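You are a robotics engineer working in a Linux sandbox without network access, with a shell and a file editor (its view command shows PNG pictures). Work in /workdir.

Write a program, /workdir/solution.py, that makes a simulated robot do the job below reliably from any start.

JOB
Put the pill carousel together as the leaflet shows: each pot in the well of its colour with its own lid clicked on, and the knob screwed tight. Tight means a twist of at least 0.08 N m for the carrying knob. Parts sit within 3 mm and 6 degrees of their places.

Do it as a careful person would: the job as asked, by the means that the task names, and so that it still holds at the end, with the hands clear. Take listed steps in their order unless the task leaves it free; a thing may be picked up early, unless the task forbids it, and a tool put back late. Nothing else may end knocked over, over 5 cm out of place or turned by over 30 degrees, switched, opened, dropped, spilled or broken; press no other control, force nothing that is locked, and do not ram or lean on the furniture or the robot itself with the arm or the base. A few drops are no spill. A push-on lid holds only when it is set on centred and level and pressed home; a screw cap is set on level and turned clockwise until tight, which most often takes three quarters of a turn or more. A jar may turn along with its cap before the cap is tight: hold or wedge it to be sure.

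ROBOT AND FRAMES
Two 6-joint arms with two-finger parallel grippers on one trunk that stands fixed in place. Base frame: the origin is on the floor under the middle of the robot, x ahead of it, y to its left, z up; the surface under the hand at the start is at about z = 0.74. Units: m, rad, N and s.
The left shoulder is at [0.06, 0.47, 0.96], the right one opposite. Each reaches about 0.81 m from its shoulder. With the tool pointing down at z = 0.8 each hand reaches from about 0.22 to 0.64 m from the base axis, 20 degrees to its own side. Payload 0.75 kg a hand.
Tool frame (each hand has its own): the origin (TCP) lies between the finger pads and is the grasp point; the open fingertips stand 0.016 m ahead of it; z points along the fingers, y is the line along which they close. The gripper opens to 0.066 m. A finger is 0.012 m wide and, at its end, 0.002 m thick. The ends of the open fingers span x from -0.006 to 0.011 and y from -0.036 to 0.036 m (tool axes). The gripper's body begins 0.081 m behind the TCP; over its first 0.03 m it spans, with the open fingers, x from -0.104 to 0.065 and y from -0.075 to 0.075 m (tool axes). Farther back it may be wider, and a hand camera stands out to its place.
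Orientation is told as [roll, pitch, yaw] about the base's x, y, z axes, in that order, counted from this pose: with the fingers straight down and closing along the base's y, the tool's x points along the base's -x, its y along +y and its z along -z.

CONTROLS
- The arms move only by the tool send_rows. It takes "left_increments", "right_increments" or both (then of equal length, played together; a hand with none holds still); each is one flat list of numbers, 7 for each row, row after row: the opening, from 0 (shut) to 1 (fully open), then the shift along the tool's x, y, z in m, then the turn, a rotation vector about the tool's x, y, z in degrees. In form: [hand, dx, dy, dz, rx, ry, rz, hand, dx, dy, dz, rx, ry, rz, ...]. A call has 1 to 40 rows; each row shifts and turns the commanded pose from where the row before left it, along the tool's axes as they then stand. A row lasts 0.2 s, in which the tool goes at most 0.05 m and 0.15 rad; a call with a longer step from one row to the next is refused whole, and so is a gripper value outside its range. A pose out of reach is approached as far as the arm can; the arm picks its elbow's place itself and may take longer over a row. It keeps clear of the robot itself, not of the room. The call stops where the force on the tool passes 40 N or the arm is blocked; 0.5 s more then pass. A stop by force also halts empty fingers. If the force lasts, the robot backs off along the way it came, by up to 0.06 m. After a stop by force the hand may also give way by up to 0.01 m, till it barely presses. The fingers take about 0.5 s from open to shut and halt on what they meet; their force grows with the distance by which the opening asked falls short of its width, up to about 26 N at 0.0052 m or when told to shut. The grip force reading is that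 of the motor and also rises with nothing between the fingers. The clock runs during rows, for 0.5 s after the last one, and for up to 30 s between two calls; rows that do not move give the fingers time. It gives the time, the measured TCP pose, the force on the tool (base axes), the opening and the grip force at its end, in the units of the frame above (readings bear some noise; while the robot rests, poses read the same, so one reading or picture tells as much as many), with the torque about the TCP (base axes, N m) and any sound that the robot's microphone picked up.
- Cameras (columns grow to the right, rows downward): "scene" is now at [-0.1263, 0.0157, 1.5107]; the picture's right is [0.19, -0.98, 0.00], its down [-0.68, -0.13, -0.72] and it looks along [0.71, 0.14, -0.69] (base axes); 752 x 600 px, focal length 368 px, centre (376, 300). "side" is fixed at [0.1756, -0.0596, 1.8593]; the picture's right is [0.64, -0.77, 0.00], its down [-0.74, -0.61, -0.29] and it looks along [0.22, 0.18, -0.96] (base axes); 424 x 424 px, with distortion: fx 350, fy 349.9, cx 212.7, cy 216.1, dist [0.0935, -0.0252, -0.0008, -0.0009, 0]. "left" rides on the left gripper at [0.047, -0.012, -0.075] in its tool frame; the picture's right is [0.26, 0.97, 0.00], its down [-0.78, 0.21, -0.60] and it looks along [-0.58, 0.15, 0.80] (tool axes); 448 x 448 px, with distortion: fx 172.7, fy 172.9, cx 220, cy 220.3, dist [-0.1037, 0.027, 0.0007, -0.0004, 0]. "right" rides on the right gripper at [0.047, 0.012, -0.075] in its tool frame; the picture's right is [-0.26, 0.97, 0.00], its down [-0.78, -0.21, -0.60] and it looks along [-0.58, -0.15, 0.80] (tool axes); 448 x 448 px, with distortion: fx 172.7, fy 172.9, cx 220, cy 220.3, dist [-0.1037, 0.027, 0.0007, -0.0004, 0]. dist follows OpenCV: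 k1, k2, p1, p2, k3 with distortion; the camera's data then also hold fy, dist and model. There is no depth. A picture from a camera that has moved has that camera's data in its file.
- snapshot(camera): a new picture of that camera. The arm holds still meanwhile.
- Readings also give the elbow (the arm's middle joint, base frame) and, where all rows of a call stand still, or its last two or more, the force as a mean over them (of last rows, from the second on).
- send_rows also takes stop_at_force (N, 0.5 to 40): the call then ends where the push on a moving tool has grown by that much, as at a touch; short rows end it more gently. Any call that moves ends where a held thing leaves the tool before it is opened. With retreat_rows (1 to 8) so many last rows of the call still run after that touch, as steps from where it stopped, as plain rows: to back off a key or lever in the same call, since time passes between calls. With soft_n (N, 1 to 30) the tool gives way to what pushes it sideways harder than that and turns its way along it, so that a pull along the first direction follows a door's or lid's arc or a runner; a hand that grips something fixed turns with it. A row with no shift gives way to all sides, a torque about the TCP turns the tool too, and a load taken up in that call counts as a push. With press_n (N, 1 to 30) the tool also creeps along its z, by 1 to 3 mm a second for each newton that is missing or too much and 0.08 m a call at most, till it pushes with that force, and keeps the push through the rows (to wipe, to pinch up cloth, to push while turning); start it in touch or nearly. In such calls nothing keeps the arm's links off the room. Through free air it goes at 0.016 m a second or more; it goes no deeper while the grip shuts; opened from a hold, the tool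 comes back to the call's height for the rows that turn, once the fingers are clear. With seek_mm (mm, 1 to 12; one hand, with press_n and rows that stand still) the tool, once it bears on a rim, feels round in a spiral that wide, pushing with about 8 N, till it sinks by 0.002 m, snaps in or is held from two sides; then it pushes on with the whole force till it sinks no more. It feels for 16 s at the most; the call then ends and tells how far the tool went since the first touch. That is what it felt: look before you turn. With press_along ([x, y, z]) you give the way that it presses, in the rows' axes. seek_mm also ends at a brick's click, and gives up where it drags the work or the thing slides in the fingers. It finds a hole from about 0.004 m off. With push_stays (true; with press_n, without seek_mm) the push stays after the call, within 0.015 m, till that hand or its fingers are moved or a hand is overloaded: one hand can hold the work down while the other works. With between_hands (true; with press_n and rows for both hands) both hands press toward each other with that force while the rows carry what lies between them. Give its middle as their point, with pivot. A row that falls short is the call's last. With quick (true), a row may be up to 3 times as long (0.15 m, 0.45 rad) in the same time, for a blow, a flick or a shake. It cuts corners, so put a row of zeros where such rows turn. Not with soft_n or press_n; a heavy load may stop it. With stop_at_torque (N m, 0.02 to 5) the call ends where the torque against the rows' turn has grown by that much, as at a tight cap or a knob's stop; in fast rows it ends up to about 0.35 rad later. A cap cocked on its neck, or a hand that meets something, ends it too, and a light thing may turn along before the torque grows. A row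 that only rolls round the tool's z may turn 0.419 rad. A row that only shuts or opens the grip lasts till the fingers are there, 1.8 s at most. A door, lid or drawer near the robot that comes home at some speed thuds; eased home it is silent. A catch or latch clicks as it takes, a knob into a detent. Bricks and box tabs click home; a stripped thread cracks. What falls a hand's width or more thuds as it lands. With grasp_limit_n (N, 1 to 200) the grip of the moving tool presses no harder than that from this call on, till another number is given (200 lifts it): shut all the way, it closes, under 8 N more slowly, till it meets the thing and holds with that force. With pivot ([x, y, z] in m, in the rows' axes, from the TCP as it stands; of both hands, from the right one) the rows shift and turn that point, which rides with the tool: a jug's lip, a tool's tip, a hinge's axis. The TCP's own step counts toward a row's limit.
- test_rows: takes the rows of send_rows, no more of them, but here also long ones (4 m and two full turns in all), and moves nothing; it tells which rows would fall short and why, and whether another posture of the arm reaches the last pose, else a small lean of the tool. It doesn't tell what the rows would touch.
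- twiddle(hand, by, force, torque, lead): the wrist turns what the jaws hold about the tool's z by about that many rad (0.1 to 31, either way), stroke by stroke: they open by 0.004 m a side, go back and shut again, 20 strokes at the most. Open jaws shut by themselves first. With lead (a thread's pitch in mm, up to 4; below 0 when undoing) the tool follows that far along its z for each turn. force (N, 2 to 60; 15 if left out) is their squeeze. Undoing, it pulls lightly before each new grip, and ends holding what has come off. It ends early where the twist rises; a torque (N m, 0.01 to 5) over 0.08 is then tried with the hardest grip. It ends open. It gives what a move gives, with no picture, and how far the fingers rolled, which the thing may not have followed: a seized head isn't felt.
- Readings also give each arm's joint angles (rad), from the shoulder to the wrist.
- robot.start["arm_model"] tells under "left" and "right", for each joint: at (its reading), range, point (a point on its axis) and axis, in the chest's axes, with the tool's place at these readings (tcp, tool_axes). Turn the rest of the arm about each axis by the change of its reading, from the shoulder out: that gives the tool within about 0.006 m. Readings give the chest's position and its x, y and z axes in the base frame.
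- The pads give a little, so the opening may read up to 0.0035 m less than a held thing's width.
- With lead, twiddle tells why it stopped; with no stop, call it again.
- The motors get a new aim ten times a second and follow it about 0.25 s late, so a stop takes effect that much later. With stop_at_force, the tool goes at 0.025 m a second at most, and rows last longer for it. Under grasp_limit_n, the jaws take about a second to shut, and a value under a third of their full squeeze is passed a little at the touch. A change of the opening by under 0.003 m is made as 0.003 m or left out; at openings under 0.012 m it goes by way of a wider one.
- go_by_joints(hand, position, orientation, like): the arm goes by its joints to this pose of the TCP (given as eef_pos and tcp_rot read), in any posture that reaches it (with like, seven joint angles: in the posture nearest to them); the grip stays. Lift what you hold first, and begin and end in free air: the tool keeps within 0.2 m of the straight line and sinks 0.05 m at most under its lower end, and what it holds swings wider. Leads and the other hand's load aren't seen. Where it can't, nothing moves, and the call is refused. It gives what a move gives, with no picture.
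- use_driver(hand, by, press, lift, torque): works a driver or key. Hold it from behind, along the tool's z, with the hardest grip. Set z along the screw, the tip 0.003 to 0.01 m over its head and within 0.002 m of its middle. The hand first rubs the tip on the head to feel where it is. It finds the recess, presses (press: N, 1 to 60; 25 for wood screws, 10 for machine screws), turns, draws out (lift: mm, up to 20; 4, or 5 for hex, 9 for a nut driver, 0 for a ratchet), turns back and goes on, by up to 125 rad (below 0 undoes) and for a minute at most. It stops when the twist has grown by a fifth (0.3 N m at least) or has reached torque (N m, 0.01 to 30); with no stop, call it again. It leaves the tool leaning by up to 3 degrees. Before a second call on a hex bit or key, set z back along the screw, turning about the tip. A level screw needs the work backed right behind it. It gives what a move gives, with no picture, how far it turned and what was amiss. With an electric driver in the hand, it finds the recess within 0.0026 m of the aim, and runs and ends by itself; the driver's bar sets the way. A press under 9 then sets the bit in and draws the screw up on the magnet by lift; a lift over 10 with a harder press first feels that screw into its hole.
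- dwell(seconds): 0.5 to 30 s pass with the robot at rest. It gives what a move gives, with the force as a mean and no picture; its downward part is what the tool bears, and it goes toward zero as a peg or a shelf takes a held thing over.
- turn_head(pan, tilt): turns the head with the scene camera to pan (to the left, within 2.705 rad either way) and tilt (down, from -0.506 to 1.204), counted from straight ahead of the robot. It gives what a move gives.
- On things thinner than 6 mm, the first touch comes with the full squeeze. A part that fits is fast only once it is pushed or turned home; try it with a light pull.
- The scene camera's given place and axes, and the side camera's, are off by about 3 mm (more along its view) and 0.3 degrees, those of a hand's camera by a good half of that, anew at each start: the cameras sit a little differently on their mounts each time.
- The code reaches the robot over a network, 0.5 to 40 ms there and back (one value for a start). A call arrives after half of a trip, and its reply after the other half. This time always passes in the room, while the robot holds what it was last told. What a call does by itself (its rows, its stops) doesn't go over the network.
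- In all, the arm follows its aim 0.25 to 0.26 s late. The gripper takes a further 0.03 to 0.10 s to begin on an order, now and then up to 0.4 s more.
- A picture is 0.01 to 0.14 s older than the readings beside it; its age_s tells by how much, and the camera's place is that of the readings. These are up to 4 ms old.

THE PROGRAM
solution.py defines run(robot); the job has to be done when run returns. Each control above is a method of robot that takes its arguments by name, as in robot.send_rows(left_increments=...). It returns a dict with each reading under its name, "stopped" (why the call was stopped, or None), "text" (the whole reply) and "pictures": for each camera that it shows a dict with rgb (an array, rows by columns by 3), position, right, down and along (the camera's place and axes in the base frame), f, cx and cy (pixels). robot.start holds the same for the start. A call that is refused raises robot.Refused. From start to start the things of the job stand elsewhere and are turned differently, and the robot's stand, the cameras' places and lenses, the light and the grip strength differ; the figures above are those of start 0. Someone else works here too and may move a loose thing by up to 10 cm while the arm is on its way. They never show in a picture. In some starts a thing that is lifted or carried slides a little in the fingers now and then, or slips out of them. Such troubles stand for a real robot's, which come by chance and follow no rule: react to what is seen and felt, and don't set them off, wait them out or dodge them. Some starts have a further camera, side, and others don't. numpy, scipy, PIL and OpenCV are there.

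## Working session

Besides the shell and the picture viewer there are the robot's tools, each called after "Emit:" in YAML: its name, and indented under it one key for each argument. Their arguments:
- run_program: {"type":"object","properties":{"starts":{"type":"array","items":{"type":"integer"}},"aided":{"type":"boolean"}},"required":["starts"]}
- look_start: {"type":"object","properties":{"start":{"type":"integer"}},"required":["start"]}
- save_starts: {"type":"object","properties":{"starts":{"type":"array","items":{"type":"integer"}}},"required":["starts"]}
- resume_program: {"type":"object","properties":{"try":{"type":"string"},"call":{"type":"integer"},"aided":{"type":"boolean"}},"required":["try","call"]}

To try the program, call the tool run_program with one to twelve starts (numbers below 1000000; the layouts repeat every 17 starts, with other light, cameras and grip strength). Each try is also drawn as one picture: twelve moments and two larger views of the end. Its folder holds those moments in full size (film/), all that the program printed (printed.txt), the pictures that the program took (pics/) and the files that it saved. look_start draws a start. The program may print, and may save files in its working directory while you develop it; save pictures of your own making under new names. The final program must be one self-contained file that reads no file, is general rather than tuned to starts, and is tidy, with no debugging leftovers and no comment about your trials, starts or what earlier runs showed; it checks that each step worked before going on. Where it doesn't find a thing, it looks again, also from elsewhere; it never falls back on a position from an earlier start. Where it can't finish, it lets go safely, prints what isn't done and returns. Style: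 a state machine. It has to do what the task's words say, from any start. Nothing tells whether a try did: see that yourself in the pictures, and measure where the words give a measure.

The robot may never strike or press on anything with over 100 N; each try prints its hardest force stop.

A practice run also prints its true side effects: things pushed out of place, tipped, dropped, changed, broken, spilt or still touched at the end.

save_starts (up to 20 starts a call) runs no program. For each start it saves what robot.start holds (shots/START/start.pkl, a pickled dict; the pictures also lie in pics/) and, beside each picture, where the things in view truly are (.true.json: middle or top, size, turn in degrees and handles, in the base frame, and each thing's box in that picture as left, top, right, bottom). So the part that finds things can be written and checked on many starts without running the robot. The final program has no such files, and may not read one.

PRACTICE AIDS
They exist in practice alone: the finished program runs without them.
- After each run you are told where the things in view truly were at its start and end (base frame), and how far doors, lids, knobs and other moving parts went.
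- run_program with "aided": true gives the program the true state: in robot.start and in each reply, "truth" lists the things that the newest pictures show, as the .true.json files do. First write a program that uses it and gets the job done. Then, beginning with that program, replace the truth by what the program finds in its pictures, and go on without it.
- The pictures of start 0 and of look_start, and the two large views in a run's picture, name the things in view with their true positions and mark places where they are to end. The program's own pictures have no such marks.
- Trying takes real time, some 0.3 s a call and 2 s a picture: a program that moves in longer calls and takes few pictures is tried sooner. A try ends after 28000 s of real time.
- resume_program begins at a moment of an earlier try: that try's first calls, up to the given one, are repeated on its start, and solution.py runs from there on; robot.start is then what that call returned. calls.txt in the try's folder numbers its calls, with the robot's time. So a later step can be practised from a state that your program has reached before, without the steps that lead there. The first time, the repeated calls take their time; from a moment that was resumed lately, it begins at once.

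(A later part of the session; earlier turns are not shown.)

Emit:
run_program:
  starts: [935005,935006,935007,935008,935009,935010,935011,935012,935013,935014,935015,935016]

```text
start 935005: the program ran to its end; ended at 1019 s after 582 calls; force stops 0; side effects: none; picture: runs/030_start935005/film.png
truly, at the start (base frame, m): carousel foot middle [0.483, 0.183, 0.806], turned -97.0 degrees; glide ring middle [0.35, 0.296, 0.744], turned -87.0 degrees; carousel turntable middle [0.556, 0.421, 0.754], turned -64.0 degrees; red pill pot middle [0.699, -0.105, 0.757], turned 23.0 degrees; orange pill pot middle [0.523, 0.034, 0.757], turned -94.0 degrees; yellow pill pot middle [0.598, -0.163, 0.757], turned -60.0 degrees; green pill pot middle [0.495, -0.236, 0.757], turned -13.0 degrees; blue pill pot middle [0.681, -0.245, 0.757], turned -64.0 degrees; purple pill pot middle [0.523, -0.044, 0.757], turned 94.0 degrees; pink pill pot middle [0.646, 0.184, 0.757], turned 75.0 degrees; long column middle [0.352, 0.071, 0.76], turned -94.0 degrees; dose dish middle [0.352, 0.376, 0.747], turned -5.0 degrees; short column middle [0.285, 0.369, 0.746], turned -9.0 degrees; red pot lid middle [0.34, -0.152, 0.746], turned -94.0 degrees; orange pot lid middle [0.589, -0.064, 0.746], turned 9.0 degrees; yellow pot lid middle [0.453, -0.152, 0.746], turned -33.0 degrees
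truly, at the end (base frame, m): carousel foot middle [0.434, 0.129, 0.805], turned -105.0 degrees; glide ring middle [0.434, 0.13, 0.76], turned -91.0 degrees; carousel turntable middle [0.434, 0.129, 0.778], turned 142.0 degrees; red pill pot middle [0.476, 0.181, 0.786], turned 36.0 degrees; orange pill pot middle [0.5, 0.13, 0.786], turned 130.0 degrees; yellow pill pot middle [0.475, 0.078, 0.786], turned 51.0 degrees; green pill pot middle [0.42, 0.064, 0.786], turned 31.0 degrees; blue pill pot middle [0.374, 0.1, 0.786], turned -57.0 degrees; purple pill pot middle [0.374, 0.159, 0.786], turned 37.0 degrees; pink pill pot middle [0.419, 0.194, 0.786], turned 31.0 degrees; long column middle [0.433, 0.13, 0.812], turned -125.0 degrees; dose dish middle [0.433, 0.13, 0.839], turned -28.0 degrees; short column middle [0.434, 0.129, 0.852], turned -27.0 degrees; red pot lid middle [0.476, 0.181, 0.801], turned 54.0 degrees; orange pot lid middle [0.5, 0.13, 0.801], turned 153.0 degrees; yellow pot lid middle [0.475, 0.078, 0.801], turned 60.0 degrees
Setback: the long column is not where it was
The carousel is put together: every lid clicked, and the knob took 0.45 N m.

start 935006: the program ran to its end; ended at 1027 s after 644 calls; force stops 0; side effects: none; picture: runs/030_start935006/film.png
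truly, at the start (base frame, m): carousel foot middle [0.507, 0.134, 0.806], turned 89.0 degrees; glide ring middle [0.345, 0.146, 0.744], turned -81.0 degrees; carousel turntable middle [0.505, 0.364, 0.754], turned 11.0 degrees; red pill pot middle [0.563, -0.014, 0.757], turned 155.0 degrees; orange pill pot middle [0.635, -0.132, 0.757], turned 170.0 degrees; yellow pill pot middle [0.533, -0.252, 0.757], turned 51.0 degrees; green pill pot middle [0.617, -0.27, 0.757], turned 40.0 degrees; blue pill pot middle [0.455, -0.427, 0.757], turned -105.0 degrees; purple pill pot middle [0.311, -0.185, 0.757], turned 123.0 degrees; pink pill pot middle [0.563, -0.177, 0.757], turned -16.0 degrees; long column middle [0.328, 0.058, 0.76], turned -18.0 degrees; dose dish middle [0.305, 0.253, 0.747], turned -126.0 degrees; short column middle [0.299, 0.375, 0.746], turned 100.0 degrees; red pot lid middle [0.621, -0.411, 0.746], turned -21.0 degrees; orange pot lid middle [0.328, -0.294, 0.746], turned -177.0 degrees; yellow pot lid middle [0.397, -0.002, 0.746], turned -116.0 degrees
truly, at the end (base frame, m): carousel foot middle [0.456, 0.123, 0.805], turned 89.0 degrees; glide ring middle [0.456, 0.124, 0.76], turned -86.0 degrees; carousel turntable middle [0.455, 0.124, 0.778], turned -167.0 degrees; red pill pot middle [0.44, 0.188, 0.786], turned 35.0 degrees; orange pill pot middle [0.496, 0.176, 0.786], turned 14.0 degrees; yellow pill pot middle [0.522, 0.124, 0.786], turned -160.0 degrees; green pill pot middle [0.498, 0.072, 0.786], turned 166.0 degrees; blue pill pot middle [0.441, 0.059, 0.786], turned -45.0 degrees; purple pill pot middle [0.396, 0.094, 0.786], turned 64.0 degrees; pink pill pot middle [0.395, 0.152, 0.786], turned -71.0 degrees; long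 column middle [0.455, 0.124, 0.812], turned -24.0 degrees; dose dish middle [0.455, 0.123, 0.839], turned -127.0 degrees; short column middle [0.455, 0.124, 0.852], turned 87.0 degrees; red pot lid middle [0.44, 0.188, 0.801], turned -106.0 degrees; orange pot lid middle [0.496, 0.176, 0.801], turned 47.0 degrees; yellow pot lid middle [0.522, 0.124, 0.801], turned -1.0 degrees
Setback: the dish is not where it was
The carousel is put together: every lid clicked, and the knob took 0.43 N m.

start 935007: the program ran to its end; ended at 841 s after 509 calls; force stops 0; side effects: none; picture: runs/030_start935007/film.png
truly, at the start (base frame, m): carousel foot middle [0.44, 0.035, 0.806], turned -179.0 degrees; glide ring middle [0.471, 0.205, 0.744], turned -146.0 degrees; carousel turntable middle [0.432, 0.373, 0.754], turned -1.0 degrees; red pill pot middle [0.597, -0.011, 0.757], turned -84.0 degrees; orange pill pot middle [0.471, -0.104, 0.757], turned -57.0 degrees; yellow pill pot middle [0.393, -0.492, 0.757], turned 3.0 degrees; green pill pot middle [0.398, -0.231, 0.757], turned 101.0 degrees; blue pill pot middle [0.42, -0.397, 0.757], turned -175.0 degrees; purple pill pot middle [0.415, -0.328, 0.757], turned -92.0 degrees; pink pill pot middle [0.569, -0.085, 0.757], turned -54.0 degrees; long column middle [0.302, -0.071, 0.76], turned 148.0 degrees; dose dish middle [0.576, 0.163, 0.747], turned 62.0 degrees; short column middle [0.295, 0.345, 0.746], turned -162.0 degrees; red pot lid middle [0.262, -0.297, 0.746], turned 180.0 degrees; orange pot lid middle [0.386, -0.114, 0.746], turned -100.0 degrees; yellow pot lid middle [0.26, 0.162, 0.746], turned 12.0 degrees
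truly, at the end (base frame, m): carousel foot middle [0.439, 0.037, 0.805], turned -180.0 degrees; glide ring middle [0.439, 0.037, 0.76], turned -168.0 degrees; carousel turntable middle [0.439, 0.037, 0.778], turned -175.0 degrees; red pill pot middle [0.432, 0.103, 0.786], turned 146.0 degrees; orange pill pot middle [0.487, 0.083, 0.786], turned 110.0 degrees; green pill pot middle [0.474, -0.02, 0.786], turned -171.0 degrees; blue pill pot middle [0.416, -0.025, 0.786], turned -113.0 degrees; purple pill pot middle [0.375, 0.017, 0.786], turned -132.0 degrees; pink pill pot middle [0.384, 0.074, 0.786], turned -138.0 degrees; long column middle [0.438, 0.037, 0.812], turned 165.0 degrees; dose dish middle [0.438, 0.037, 0.839], turned 43.0 degrees; short column middle [0.438, 0.037, 0.852], turned -173.0 degrees; red pot lid middle [0.432, 0.103, 0.801], turned -5.0 degrees; orange pot lid middle [0.487, 0.083, 0.801], turned 58.0 degrees; yellow pot lid middle [0.505, 0.029, 0.801], turned -54.0 degrees; green pot lid middle [0.474, -0.02, 0.801], turned -36.0 degrees
The carousel is put together: every lid clicked, and the knob took 0.39 N m.

start 935008: the program ran to its end; ended at 1004 s after 600 calls; force stops 0; side effects: none; picture: runs/030_start935008/film.png
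truly, at the start (base frame, m): carousel foot middle [0.54, -0.03, 0.806], turned -90.0 degrees; glide ring middle [0.398, 0.124, 0.744], turned -26.0 degrees; carousel turntable middle [0.563, 0.319, 0.754], turned 23.0 degrees; red pill pot middle [0.547, 0.137, 0.757], turned 161.0 degrees; orange pill pot middle [0.435, -0.526, 0.757], turned -175.0 degrees; yellow pill pot middle [0.595, -0.343, 0.757], turned -95.0 degrees; green pill pot middle [0.513, -0.35, 0.757], turned -77.0 degrees; blue pill pot middle [0.661, -0.094, 0.757], turned 96.0 degrees; purple pill pot middle [0.712, -0.354, 0.757], turned 22.0 degrees; pink pill pot middle [0.679, -0.275, 0.757], turned 113.0 degrees; long column middle [0.408, 0.002, 0.76], turned -109.0 degrees; dose dish middle [0.362, 0.211, 0.747], turned 177.0 degrees; short column middle [0.404, 0.341, 0.746], turned -12.0 degrees; red pot lid middle [0.723, -0.433, 0.746], turned -136.0 degrees; orange pot lid middle [0.471, -0.453, 0.746], turned -177.0 degrees; yellow pot lid middle [0.391, -0.247, 0.746], turned -86.0 degrees
truly, at the end (base frame, m): carousel foot middle [0.432, 0.078, 0.805], turned -82.0 degrees; glide ring middle [0.432, 0.079, 0.76], turned -38.0 degrees; carousel turntable middle [0.432, 0.078, 0.778], turned -174.0 degrees; red pill pot middle [0.424, 0.144, 0.786], turned 61.0 degrees; orange pill pot middle [0.479, 0.125, 0.786], turned 60.0 degrees; yellow pill pot middle [0.498, 0.07, 0.786], turned 68.0 degrees; green pill pot middle [0.467, 0.022, 0.786], turned 28.0 degrees; blue pill pot middle [0.41, 0.015, 0.786], turned 161.0 degrees; purple pill pot middle [0.369, 0.057, 0.786], turned 29.0 degrees; pink pill pot middle [0.376, 0.114, 0.786], turned 68.0 degrees; long column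 middle [0.432, 0.078, 0.812], turned -107.0 degrees; dose dish middle [0.432, 0.078, 0.839], turned 167.0 degrees; short column middle [0.432, 0.078, 0.852], turned -43.0 degrees; red pot lid middle [0.424, 0.144, 0.801], turned 135.0 degrees; orange pot lid middle [0.479, 0.125, 0.801], turned 11.0 degrees; yellow pot lid middle [0.498, 0.07, 0.801], turned 20.0 degrees
The carousel is put together: every lid clicked, and the knob took 0.51 N m.

start 935009: the program ran to its end; ended at 905 s after 552 calls; force stops 0; side effects: none; picture: runs/030_start935009/film.png
truly, at the start (base frame, m): carousel foot middle [0.487, 0.08, 0.806], turned 180.0 degrees; glide ring middle [0.332, 0.089, 0.744], turned 49.0 degrees; carousel turntable middle [0.522, 0.376, 0.754], turned -117.0 degrees; red pill pot middle [0.336, -0.146, 0.757], turned 145.0 degrees; orange pill pot middle [0.545, -0.055, 0.757], turned 95.0 degrees; yellow pill pot middle [0.571, -0.149, 0.757], turned -53.0 degrees; green pill pot middle [0.315, -0.443, 0.757], turned 167.0 degrees; blue pill pot middle [0.65, -0.373, 0.757], turned -30.0 degrees; purple pill pot middle [0.578, -0.369, 0.757], turned -89.0 degrees; pink pill pot middle [0.424, -0.118, 0.757], turned 43.0 degrees; long column middle [0.302, 0.212, 0.76], turned 58.0 degrees; dose dish middle [0.319, 0.321, 0.747], turned 65.0 degrees; short column middle [0.29, 0.39, 0.746], turned 73.0 degrees; red pot lid middle [0.463, -0.45, 0.746], turned 131.0 degrees; orange pot lid middle [0.5, -0.171, 0.746], turned -96.0 degrees; yellow pot lid middle [0.3, -0.05, 0.746], turned -19.0 degrees
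truly, at the end (base frame, m): carousel foot middle [0.446, 0.08, 0.805], turned 175.0 degrees; glide ring middle [0.446, 0.08, 0.76], turned 27.0 degrees; carousel turntable middle [0.446, 0.08, 0.778], turned -175.0 degrees; red pill pot middle [0.44, 0.146, 0.786], turned 15.0 degrees; orange pill pot middle [0.494, 0.126, 0.786], turned -81.0 degrees; yellow pill pot middle [0.513, 0.072, 0.786], turned 92.0 degrees; green pill pot middle [0.48, 0.024, 0.786], turned -49.0 degrees; blue pill pot middle [0.423, 0.018, 0.786], turned 27.0 degrees; purple pill pot middle [0.383, 0.06, 0.786], turned -83.0 degrees; pink pill pot middle [0.391, 0.117, 0.786], turned -30.0 degrees; long column middle [0.446, 0.079, 0.812], turned 58.0 degrees; dose dish middle [0.446, 0.079, 0.839], turned 46.0 degrees; short column middle [0.446, 0.08, 0.852], turned 45.0 degrees; red pot lid middle [0.44, 0.146, 0.801], turned 11.0 degrees; orange pot lid middle [0.494, 0.126, 0.801], turned 92.0 degrees; yellow pot lid middle [0.513, 0.072, 0.801], turned -139.0 degrees
The carousel is put together: every lid clicked, and the knob took 0.40 N m.

start 935010: the program ran to its end; ended at 889 s after 533 calls; force stops 0; side effects: none; picture: runs/030_start935010/film.png
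truly, at the start (base frame, m): carousel foot middle [0.477, 0.137, 0.806], turned 178.0 degrees; glide ring middle [0.294, 0.105, 0.744], turned 11.0 degrees; carousel turntable middle [0.436, 0.376, 0.754], turned -4.0 degrees; red pill pot middle [0.507, -0.01, 0.757], turned 90.0 degrees; orange pill pot middle [0.46, -0.347, 0.757], turned 42.0 degrees; yellow pill pot middle [0.361, -0.268, 0.757], turned 168.0 degrees; green pill pot middle [0.355, -0.343, 0.757], turned -95.0 degrees; blue pill pot middle [0.554, -0.107, 0.757], turned -179.0 degrees; purple pill pot middle [0.621, -0.346, 0.757], turned -115.0 degrees; pink pill pot middle [0.443, -0.155, 0.757], turned -122.0 degrees; long column middle [0.292, 0.231, 0.76], turned 4.0 degrees; dose dish middle [0.28, 0.371, 0.747], turned -108.0 degrees; short column middle [0.365, 0.144, 0.746], turned 1.0 degrees; red pot lid middle [0.249, -0.431, 0.746], turned -111.0 degrees; orange pot lid middle [0.561, -0.253, 0.746], turned -137.0 degrees; yellow pot lid middle [0.256, -0.067, 0.746], turned -56.0 degrees
truly, at the end (base frame, m): carousel foot middle [0.425, 0.102, 0.805], turned 167.0 degrees; glide ring middle [0.425, 0.102, 0.76], turned 21.0 degrees; carousel turntable middle [0.425, 0.102, 0.778], turned -174.0 degrees; red pill pot middle [0.417, 0.168, 0.786], turned 57.0 degrees; orange pill pot middle [0.471, 0.149, 0.786], turned -101.0 degrees; yellow pill pot middle [0.49, 0.095, 0.786], turned -77.0 degrees; green pill pot middle [0.46, 0.046, 0.786], turned -9.0 degrees; blue pill pot middle [0.402, 0.04, 0.786], turned -144.0 degrees; purple pill pot middle [0.362, 0.081, 0.786], turned -109.0 degrees; pink pill pot middle [0.369, 0.138, 0.786], turned 166.0 degrees; long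 column middle [0.424, 0.102, 0.812], turned 0.0 degrees; dose dish middle [0.424, 0.101, 0.839], turned -133.0 degrees; short column middle [0.424, 0.101, 0.852], turned -70.0 degrees; red pot lid middle [0.417, 0.168, 0.801], turned 103.0 degrees; orange pot lid middle [0.471, 0.149, 0.801], turned 63.0 degrees; yellow pot lid middle [0.49, 0.095, 0.801], turned 3.0 degrees
The carousel is put together: every lid clicked, and the knob took 0.43 N m.

start 935011: the program ran to its end; ended at 933 s after 549 calls; force stops 0; side effects: none; picture: runs/030_start935011/film.png
truly, at the start (base frame, m): carousel foot middle [0.504, -0.039, 0.806], turned -90.0 degrees; glide ring middle [0.358, 0.028, 0.744], turned -154.0 degrees; carousel turntable middle [0.538, 0.222, 0.754], turned -58.0 degrees; red pill pot middle [0.638, -0.321, 0.757], turned 75.0 degrees; orange pill pot middle [0.397, -0.199, 0.757], turned 105.0 degrees; yellow pill pot middle [0.623, -0.118, 0.757], turned -87.0 degrees; green pill pot middle [0.557, -0.316, 0.757], turned -176.0 degrees; blue pill pot middle [0.523, -0.183, 0.757], turned -87.0 degrees; purple pill pot middle [0.491, -0.259, 0.757], turned 69.0 degrees; pink pill pot middle [0.575, -0.434, 0.757], turned -143.0 degrees; long column middle [0.31, 0.359, 0.76], turned 41.0 degrees; dose dish middle [0.344, 0.171, 0.747], turned -59.0 degrees; short column middle [0.494, 0.444, 0.746], turned -14.0 degrees; red pot lid middle [0.287, -0.457, 0.746], turned 4.0 degrees; orange pot lid middle [0.543, -0.543, 0.746], turned 140.0 degrees; yellow pot lid middle [0.66, -0.247, 0.746], turned -24.0 degrees
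truly, at the end (base frame, m): carousel foot middle [0.415, 0.058, 0.805], turned -78.0 degrees; glide ring middle [0.415, 0.058, 0.76], turned 176.0 degrees; carousel turntable middle [0.415, 0.058, 0.778], turned -170.0 degrees; red pill pot middle [0.403, 0.124, 0.786], turned -17.0 degrees; orange pill pot middle [0.459, 0.108, 0.786], turned -66.0 degrees; yellow pill pot middle [0.481, 0.055, 0.786], turned 88.0 degrees; green pill pot middle [0.454, 0.005, 0.786], turned -64.0 degrees; blue pill pot middle [0.398, -0.005, 0.786], turned -45.0 degrees; purple pill pot middle [0.354, 0.033, 0.786], turned 66.0 degrees; pink pill pot middle [0.356, 0.09, 0.786], turned -176.0 degrees; long column middle [0.415, 0.057, 0.812], turned 18.0 degrees; dose dish middle [0.415, 0.057, 0.839], turned -63.0 degrees; short column middle [0.415, 0.058, 0.852], turned -57.0 degrees; red pot lid middle [0.403, 0.124, 0.801], turned -112.0 degrees; orange pot lid middle [0.459, 0.108, 0.801], turned 34.0 degrees; yellow pot lid middle [0.481, 0.055, 0.801], turned 130.0 degrees
Setback: the foot is not where it was
The carousel is put together: every lid clicked, and the knob took 0.50 N m.

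start 935012: the program ran to its end; ended at 911 s after 546 calls; force stops 0; side effects: none; picture: runs/030_start935012/film.png
truly, at the start (base frame, m): carousel foot middle [0.524, -0.028, 0.806], turned -177.0 degrees; glide ring middle [0.328, 0.082, 0.744], turned -61.0 degrees; carousel turntable middle [0.492, 0.176, 0.754], turned -3.0 degrees; red pill pot middle [0.353, -0.067, 0.757], turned -24.0 degrees; orange pill pot middle [0.389, -0.329, 0.757], turned 34.0 degrees; yellow pill pot middle [0.726, -0.334, 0.757], turned -180.0 degrees; green pill pot middle [0.409, -0.51, 0.757], turned 157.0 degrees; blue pill pot middle [0.566, -0.379, 0.757], turned 180.0 degrees; purple pill pot middle [0.401, -0.188, 0.757], turned -169.0 degrees; pink pill pot middle [0.556, -0.3, 0.757], turned -100.0 degrees; long column middle [0.347, 0.287, 0.76], turned -75.0 degrees; dose dish middle [0.527, 0.399, 0.747], turned 116.0 degrees; short column middle [0.294, 0.312, 0.746], turned 1.0 degrees; red pot lid middle [0.484, -0.214, 0.746], turned 38.0 degrees; orange pot lid middle [0.308, -0.354, 0.746], turned 154.0 degrees; yellow pot lid middle [0.295, -0.269, 0.746], turned 13.0 degrees
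truly, at the end (base frame, m): carousel foot middle [0.365, 0.003, 0.805], turned -164.0 degrees; glide ring middle [0.365, 0.003, 0.76], turned -74.0 degrees; carousel turntable middle [0.365, 0.003, 0.778], turned -168.0 degrees; red pill pot middle [0.351, 0.068, 0.786], turned -155.0 degrees; orange pill pot middle [0.407, 0.054, 0.786], turned -115.0 degrees; yellow pill pot middle [0.431, 0.002, 0.786], turned -9.0 degrees; green pill pot middle [0.405, -0.049, 0.786], turned -70.0 degrees; blue pill pot middle [0.349, -0.061, 0.786], turned -114.0 degrees; purple pill pot middle [0.304, -0.024, 0.786], turned 179.0 degrees; pink pill pot middle [0.306, 0.033, 0.786], turned -137.0 degrees; long column middle [0.365, 0.003, 0.812], turned -98.0 degrees; dose dish middle [0.365, 0.003, 0.839], turned 69.0 degrees; short column middle [0.365, 0.003, 0.852], turned -21.0 degrees; red pot lid middle [0.351, 0.068, 0.801], turned -89.0 degrees; orange pot lid middle [0.407, 0.054, 0.801], turned -33.0 degrees; yellow pot lid middle [0.431, 0.002, 0.801], turned 119.0 degrees
The carousel is put together: every lid clicked, and the knob took 0.28 N m.

start 935013: the program ran to its end; ended at 979 s after 608 calls; force stops 0; side effects: none; picture: runs/030_start935013/film.png
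truly, at the start (base frame, m): carousel foot middle [0.572, 0.075, 0.806], turned -92.0 degrees; glide ring middle [0.397, 0.021, 0.744], turned 32.0 degrees; carousel turntable middle [0.51, 0.411, 0.754], turned -64.0 degrees; red pill pot middle [0.599, 0.232, 0.757], turned -149.0 degrees; orange pill pot middle [0.475, 0.204, 0.757], turned -14.0 degrees; yellow pill pot middle [0.665, -0.189, 0.757], turned 162.0 degrees; green pill pot middle [0.525, -0.264, 0.757], turned -70.0 degrees; blue pill pot middle [0.651, -0.304, 0.757], turned 67.0 degrees; purple pill pot middle [0.495, -0.338, 0.757], turned -110.0 degrees; pink pill pot middle [0.65, -0.072, 0.757], turned 116.0 degrees; long column middle [0.536, 0.241, 0.76], turned 169.0 degrees; dose dish middle [0.4, 0.219, 0.747], turned -84.0 degrees; short column middle [0.283, 0.486, 0.746], turned -10.0 degrees; red pot lid middle [0.463, -0.451, 0.746], turned -169.0 degrees; orange pot lid middle [0.293, -0.05, 0.746], turned -47.0 degrees; yellow pot lid middle [0.391, -0.069, 0.746], turned 50.0 degrees
truly, at the end (base frame, m): carousel foot middle [0.448, 0.088, 0.805], turned -96.0 degrees; glide ring middle [0.449, 0.089, 0.76], turned 11.0 degrees; carousel turntable middle [0.448, 0.088, 0.778], turned -175.0 degrees; red pill pot middle [0.441, 0.154, 0.786], turned 143.0 degrees; orange pill pot middle [0.496, 0.134, 0.786], turned -81.0 degrees; yellow pill pot middle [0.513, 0.079, 0.786], turned -49.0 degrees; green pill pot middle [0.481, 0.031, 0.786], turned 20.0 degrees; blue pill pot middle [0.425, 0.026, 0.786], turned 121.0 degrees; purple pill pot middle [0.385, 0.068, 0.786], turned -107.0 degrees; pink pill pot middle [0.393, 0.125, 0.786], turned 34.0 degrees; long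 column middle [0.448, 0.088, 0.812], turned 148.0 degrees; dose dish middle [0.448, 0.088, 0.839], turned -85.0 degrees; short column middle [0.448, 0.088, 0.852], turned -61.0 degrees; red pot lid middle [0.441, 0.154, 0.801], turned 64.0 degrees; orange pot lid middle [0.496, 0.134, 0.801], turned -108.0 degrees; yellow pot lid middle [0.513, 0.079, 0.801], turned 156.0 degrees
Setback: the foot has moved
The carousel is put together: every lid clicked, and the knob took 0.25 N m.

start 935014: the program ran to its end; ended at 900 s after 548 calls; force stops 0; side effects: none; picture: runs/030_start935014/film.png
truly, at the start (base frame, m): carousel foot middle [0.571, 0.075, 0.806], turned 102.0 degrees; glide ring middle [0.405, 0.087, 0.744], turned -10.0 degrees; carousel turntable middle [0.529, 0.333, 0.754], turned 12.0 degrees; red pill pot middle [0.499, -0.078, 0.757], turned 14.0 degrees; orange pill pot middle [0.445, -0.4, 0.757], turned -138.0 degrees; yellow pill pot middle [0.549, -0.4, 0.757], turned 93.0 degrees; green pill pot middle [0.549, -0.169, 0.757], turned 90.0 degrees; blue pill pot middle [0.622, -0.158, 0.757], turned 111.0 degrees; purple pill pot middle [0.685, -0.236, 0.757], turned -72.0 degrees; pink pill pot middle [0.462, -0.486, 0.757], turned -60.0 degrees; long column middle [0.308, 0.137, 0.76], turned -62.0 degrees; dose dish middle [0.342, 0.331, 0.747], turned -73.0 degrees; short column middle [0.286, 0.438, 0.746], turned -164.0 degrees; red pot lid middle [0.315, -0.232, 0.746], turned -41.0 degrees; orange pot lid middle [0.475, -0.217, 0.746], turned -80.0 degrees; yellow pot lid middle [0.393, -0.148, 0.746], turned -62.0 degrees
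truly, at the end (base frame, m): carousel foot middle [0.439, 0.08, 0.805], turned 85.0 degrees; glide ring middle [0.439, 0.08, 0.76], turned -41.0 degrees; carousel turntable middle [0.439, 0.081, 0.778], turned 178.0 degrees; red pill pot middle [0.441, 0.147, 0.786], turned -116.0 degrees; orange pill pot middle [0.492, 0.12, 0.786], turned 86.0 degrees; green pill pot middle [0.465, 0.02, 0.786], turned 175.0 degrees; blue pill pot middle [0.407, 0.022, 0.786], turned 146.0 degrees; purple pill pot middle [0.373, 0.069, 0.786], turned -84.0 degrees; pink pill pot middle [0.389, 0.124, 0.786], turned -113.0 degrees; long column middle [0.438, 0.081, 0.812], turned -62.0 degrees; dose dish middle [0.438, 0.081, 0.839], turned -101.0 degrees; short column middle [0.439, 0.08, 0.852], turned 151.0 degrees; red pot lid middle [0.441, 0.147, 0.801], turned 148.0 degrees; orange pot lid middle [0.492, 0.12, 0.801], turned 122.0 degrees; yellow pot lid middle [0.503, 0.063, 0.801], turned 84.0 degrees; green pot lid middle [0.465, 0.02, 0.801], turned 24.0 degrees
The carousel is put together: every lid clicked, and the knob took 0.44 N m.

start 935015: the program ran to its end; ended at 900 s after 541 calls; force stops 0; side effects: none; picture: runs/030_start935015/film.png
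truly, at the start (base frame, m): carousel foot middle [0.478, -0.024, 0.806], turned -99.0 degrees; glide ring middle [0.313, 0.059, 0.744], turned -55.0 degrees; carousel turntable middle [0.514, 0.271, 0.754], turned 157.0 degrees; red pill pot middle [0.58, -0.237, 0.757], turned -27.0 degrees; orange pill pot middle [0.5, -0.4, 0.757], turned 112.0 degrees; yellow pill pot middle [0.655, -0.051, 0.757], turned -7.0 degrees; green pill pot middle [0.413, -0.511, 0.757], turned -116.0 degrees; blue pill pot middle [0.69, -0.337, 0.757], turned -74.0 degrees; purple pill pot middle [0.503, -0.26, 0.757], turned -104.0 degrees; pink pill pot middle [0.464, -0.179, 0.757], turned 126.0 degrees; long column middle [0.345, 0.138, 0.76], turned -67.0 degrees; dose dish middle [0.326, 0.245, 0.747], turned -56.0 degrees; short column middle [0.438, 0.438, 0.746], turned 134.0 degrees; red pot lid middle [0.307, -0.373, 0.746], turned -104.0 degrees; orange pot lid middle [0.517, -0.506, 0.746], turned 117.0 degrees; yellow pot lid middle [0.34, -0.187, 0.746], turned 72.0 degrees
truly, at the end (base frame, m): carousel foot middle [0.429, 0.076, 0.805], turned -98.0 degrees; glide ring middle [0.429, 0.076, 0.76], turned -95.0 degrees; carousel turntable middle [0.429, 0.076, 0.778], turned -180.0 degrees; red pill pot middle [0.428, 0.142, 0.786], turned -135.0 degrees; orange pill pot middle [0.481, 0.117, 0.786], turned -37.0 degrees; yellow pill pot middle [0.494, 0.061, 0.786], turned 103.0 degrees; green pill pot middle [0.458, 0.016, 0.786], turned 11.0 degrees; blue pill pot middle [0.401, 0.016, 0.786], turned -16.0 degrees; purple pill pot middle [0.365, 0.061, 0.786], turned -118.0 degrees; pink pill pot middle [0.377, 0.117, 0.786], turned 54.0 degrees; long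 column middle [0.429, 0.076, 0.812], turned -87.0 degrees; dose dish middle [0.429, 0.076, 0.839], turned -69.0 degrees; short column middle [0.429, 0.075, 0.852], turned 86.0 degrees; red pot lid middle [0.428, 0.142, 0.801], turned 114.0 degrees; orange pot lid middle [0.481, 0.117, 0.801], turned 6.0 degrees; yellow pot lid middle [0.494, 0.061, 0.801], turned 161.0 degrees
The carousel is put together: every lid clicked, and the knob took 0.29 N m.

start 935016: the program ran to its end; ended at 878 s after 503 calls; force stops 0; side effects: none; picture: runs/030_start935016/film.png
truly, at the start (base frame, m): carousel foot middle [0.426, 0.014, 0.806], turned -90.0 degrees; glide ring middle [0.295, 0.162, 0.744], turned -67.0 degrees; carousel turntable middle [0.485, 0.37, 0.754], turned 2.0 degrees; red pill pot middle [0.582, 0.057, 0.757], turned 4.0 degrees; orange pill pot middle [0.716, -0.276, 0.757], turned 30.0 degrees; yellow pill pot middle [0.426, -0.365, 0.757], turned 176.0 degrees; green pill pot middle [0.454, -0.247, 0.757], turned 11.0 degrees; blue pill pot middle [0.557, -0.185, 0.757], turned 150.0 degrees; purple pill pot middle [0.333, -0.333, 0.757], turned -30.0 degrees; pink pill pot middle [0.489, -0.447, 0.757], turned 144.0 degrees; long column middle [0.49, 0.134, 0.76], turned -175.0 degrees; dose dish middle [0.331, 0.496, 0.747], turned 103.0 degrees; short column middle [0.421, 0.145, 0.746], turned 152.0 degrees; red pot lid middle [0.4, -0.494, 0.746], turned -104.0 degrees; orange pot lid middle [0.353, -0.153, 0.746], turned 111.0 degrees; yellow pot lid middle [0.465, -0.151, 0.746], turned 123.0 degrees
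truly, at the end (base frame, m): carousel foot middle [0.393, 0.043, 0.805], turned -89.0 degrees; glide ring middle [0.393, 0.044, 0.76], turned -89.0 degrees; carousel turntable middle [0.393, 0.043, 0.778], turned -170.0 degrees; red pill pot middle [0.381, 0.108, 0.786], turned -24.0 degrees; orange pill pot middle [0.436, 0.093, 0.786], turned -125.0 degrees; yellow pill pot middle [0.459, 0.04, 0.786], turned -24.0 degrees; green pill pot middle [0.433, -0.01, 0.786], turned 107.0 degrees; blue pill pot middle [0.375, -0.02, 0.786], turned 170.0 degrees; purple pill pot middle [0.332, 0.017, 0.786], turned -45.0 degrees; pink pill pot middle [0.335, 0.075, 0.786], turned 113.0 degrees; long column middle [0.393, 0.043, 0.812], turned -154.0 degrees; dose dish middle [0.393, 0.043, 0.839], turned 46.0 degrees; short column middle [0.393, 0.043, 0.852], turned -173.0 degrees; red pot lid middle [0.381, 0.108, 0.801], turned 148.0 degrees; orange pot lid middle [0.436, 0.093, 0.801], turned -101.0 degrees; yellow pot lid middle [0.459, 0.04, 0.801], turned -90.0 degrees
The carousel is put together: every lid clicked, and the knob took 0.30 N m.
```

```bash
cd /workdir
ls runs/030_start935005/film; ls runs/030_start935005/pics | tail -6; python3 - <<'E'
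import glob,cv2,numpy as np
tiles=[]
for d in sorted(glob.glob('/workdir/runs/030_start*')):
    p=sorted(f for f in glob.glob(d+'/pics/*.png') if 'scene' not in f and 'side' not in f)[-1]
    im=cv2.imread(p)[20:400,34:414].copy()
    cv2.putText(im,d[-6:],(5,20),0,0.6,(255,255,255),2)
    tiles.append(im)
cv2.imwrite('/tmp/last.png',np.vstack([np.hstack(tiles[k:k+4]) for k in (0,4,8)]))
E
```

```text
00_0s.png
01_44s.png
02_92s.png
03_147s.png
04_225s.png
05_345s.png
06_483s.png
07_540s.png
08_630s.png
09_740s.png
10_845s.png
11_1019s.png
598_left.json
598_left.png
613_left.json
613_left.png
626_left.json
626_left.png
```

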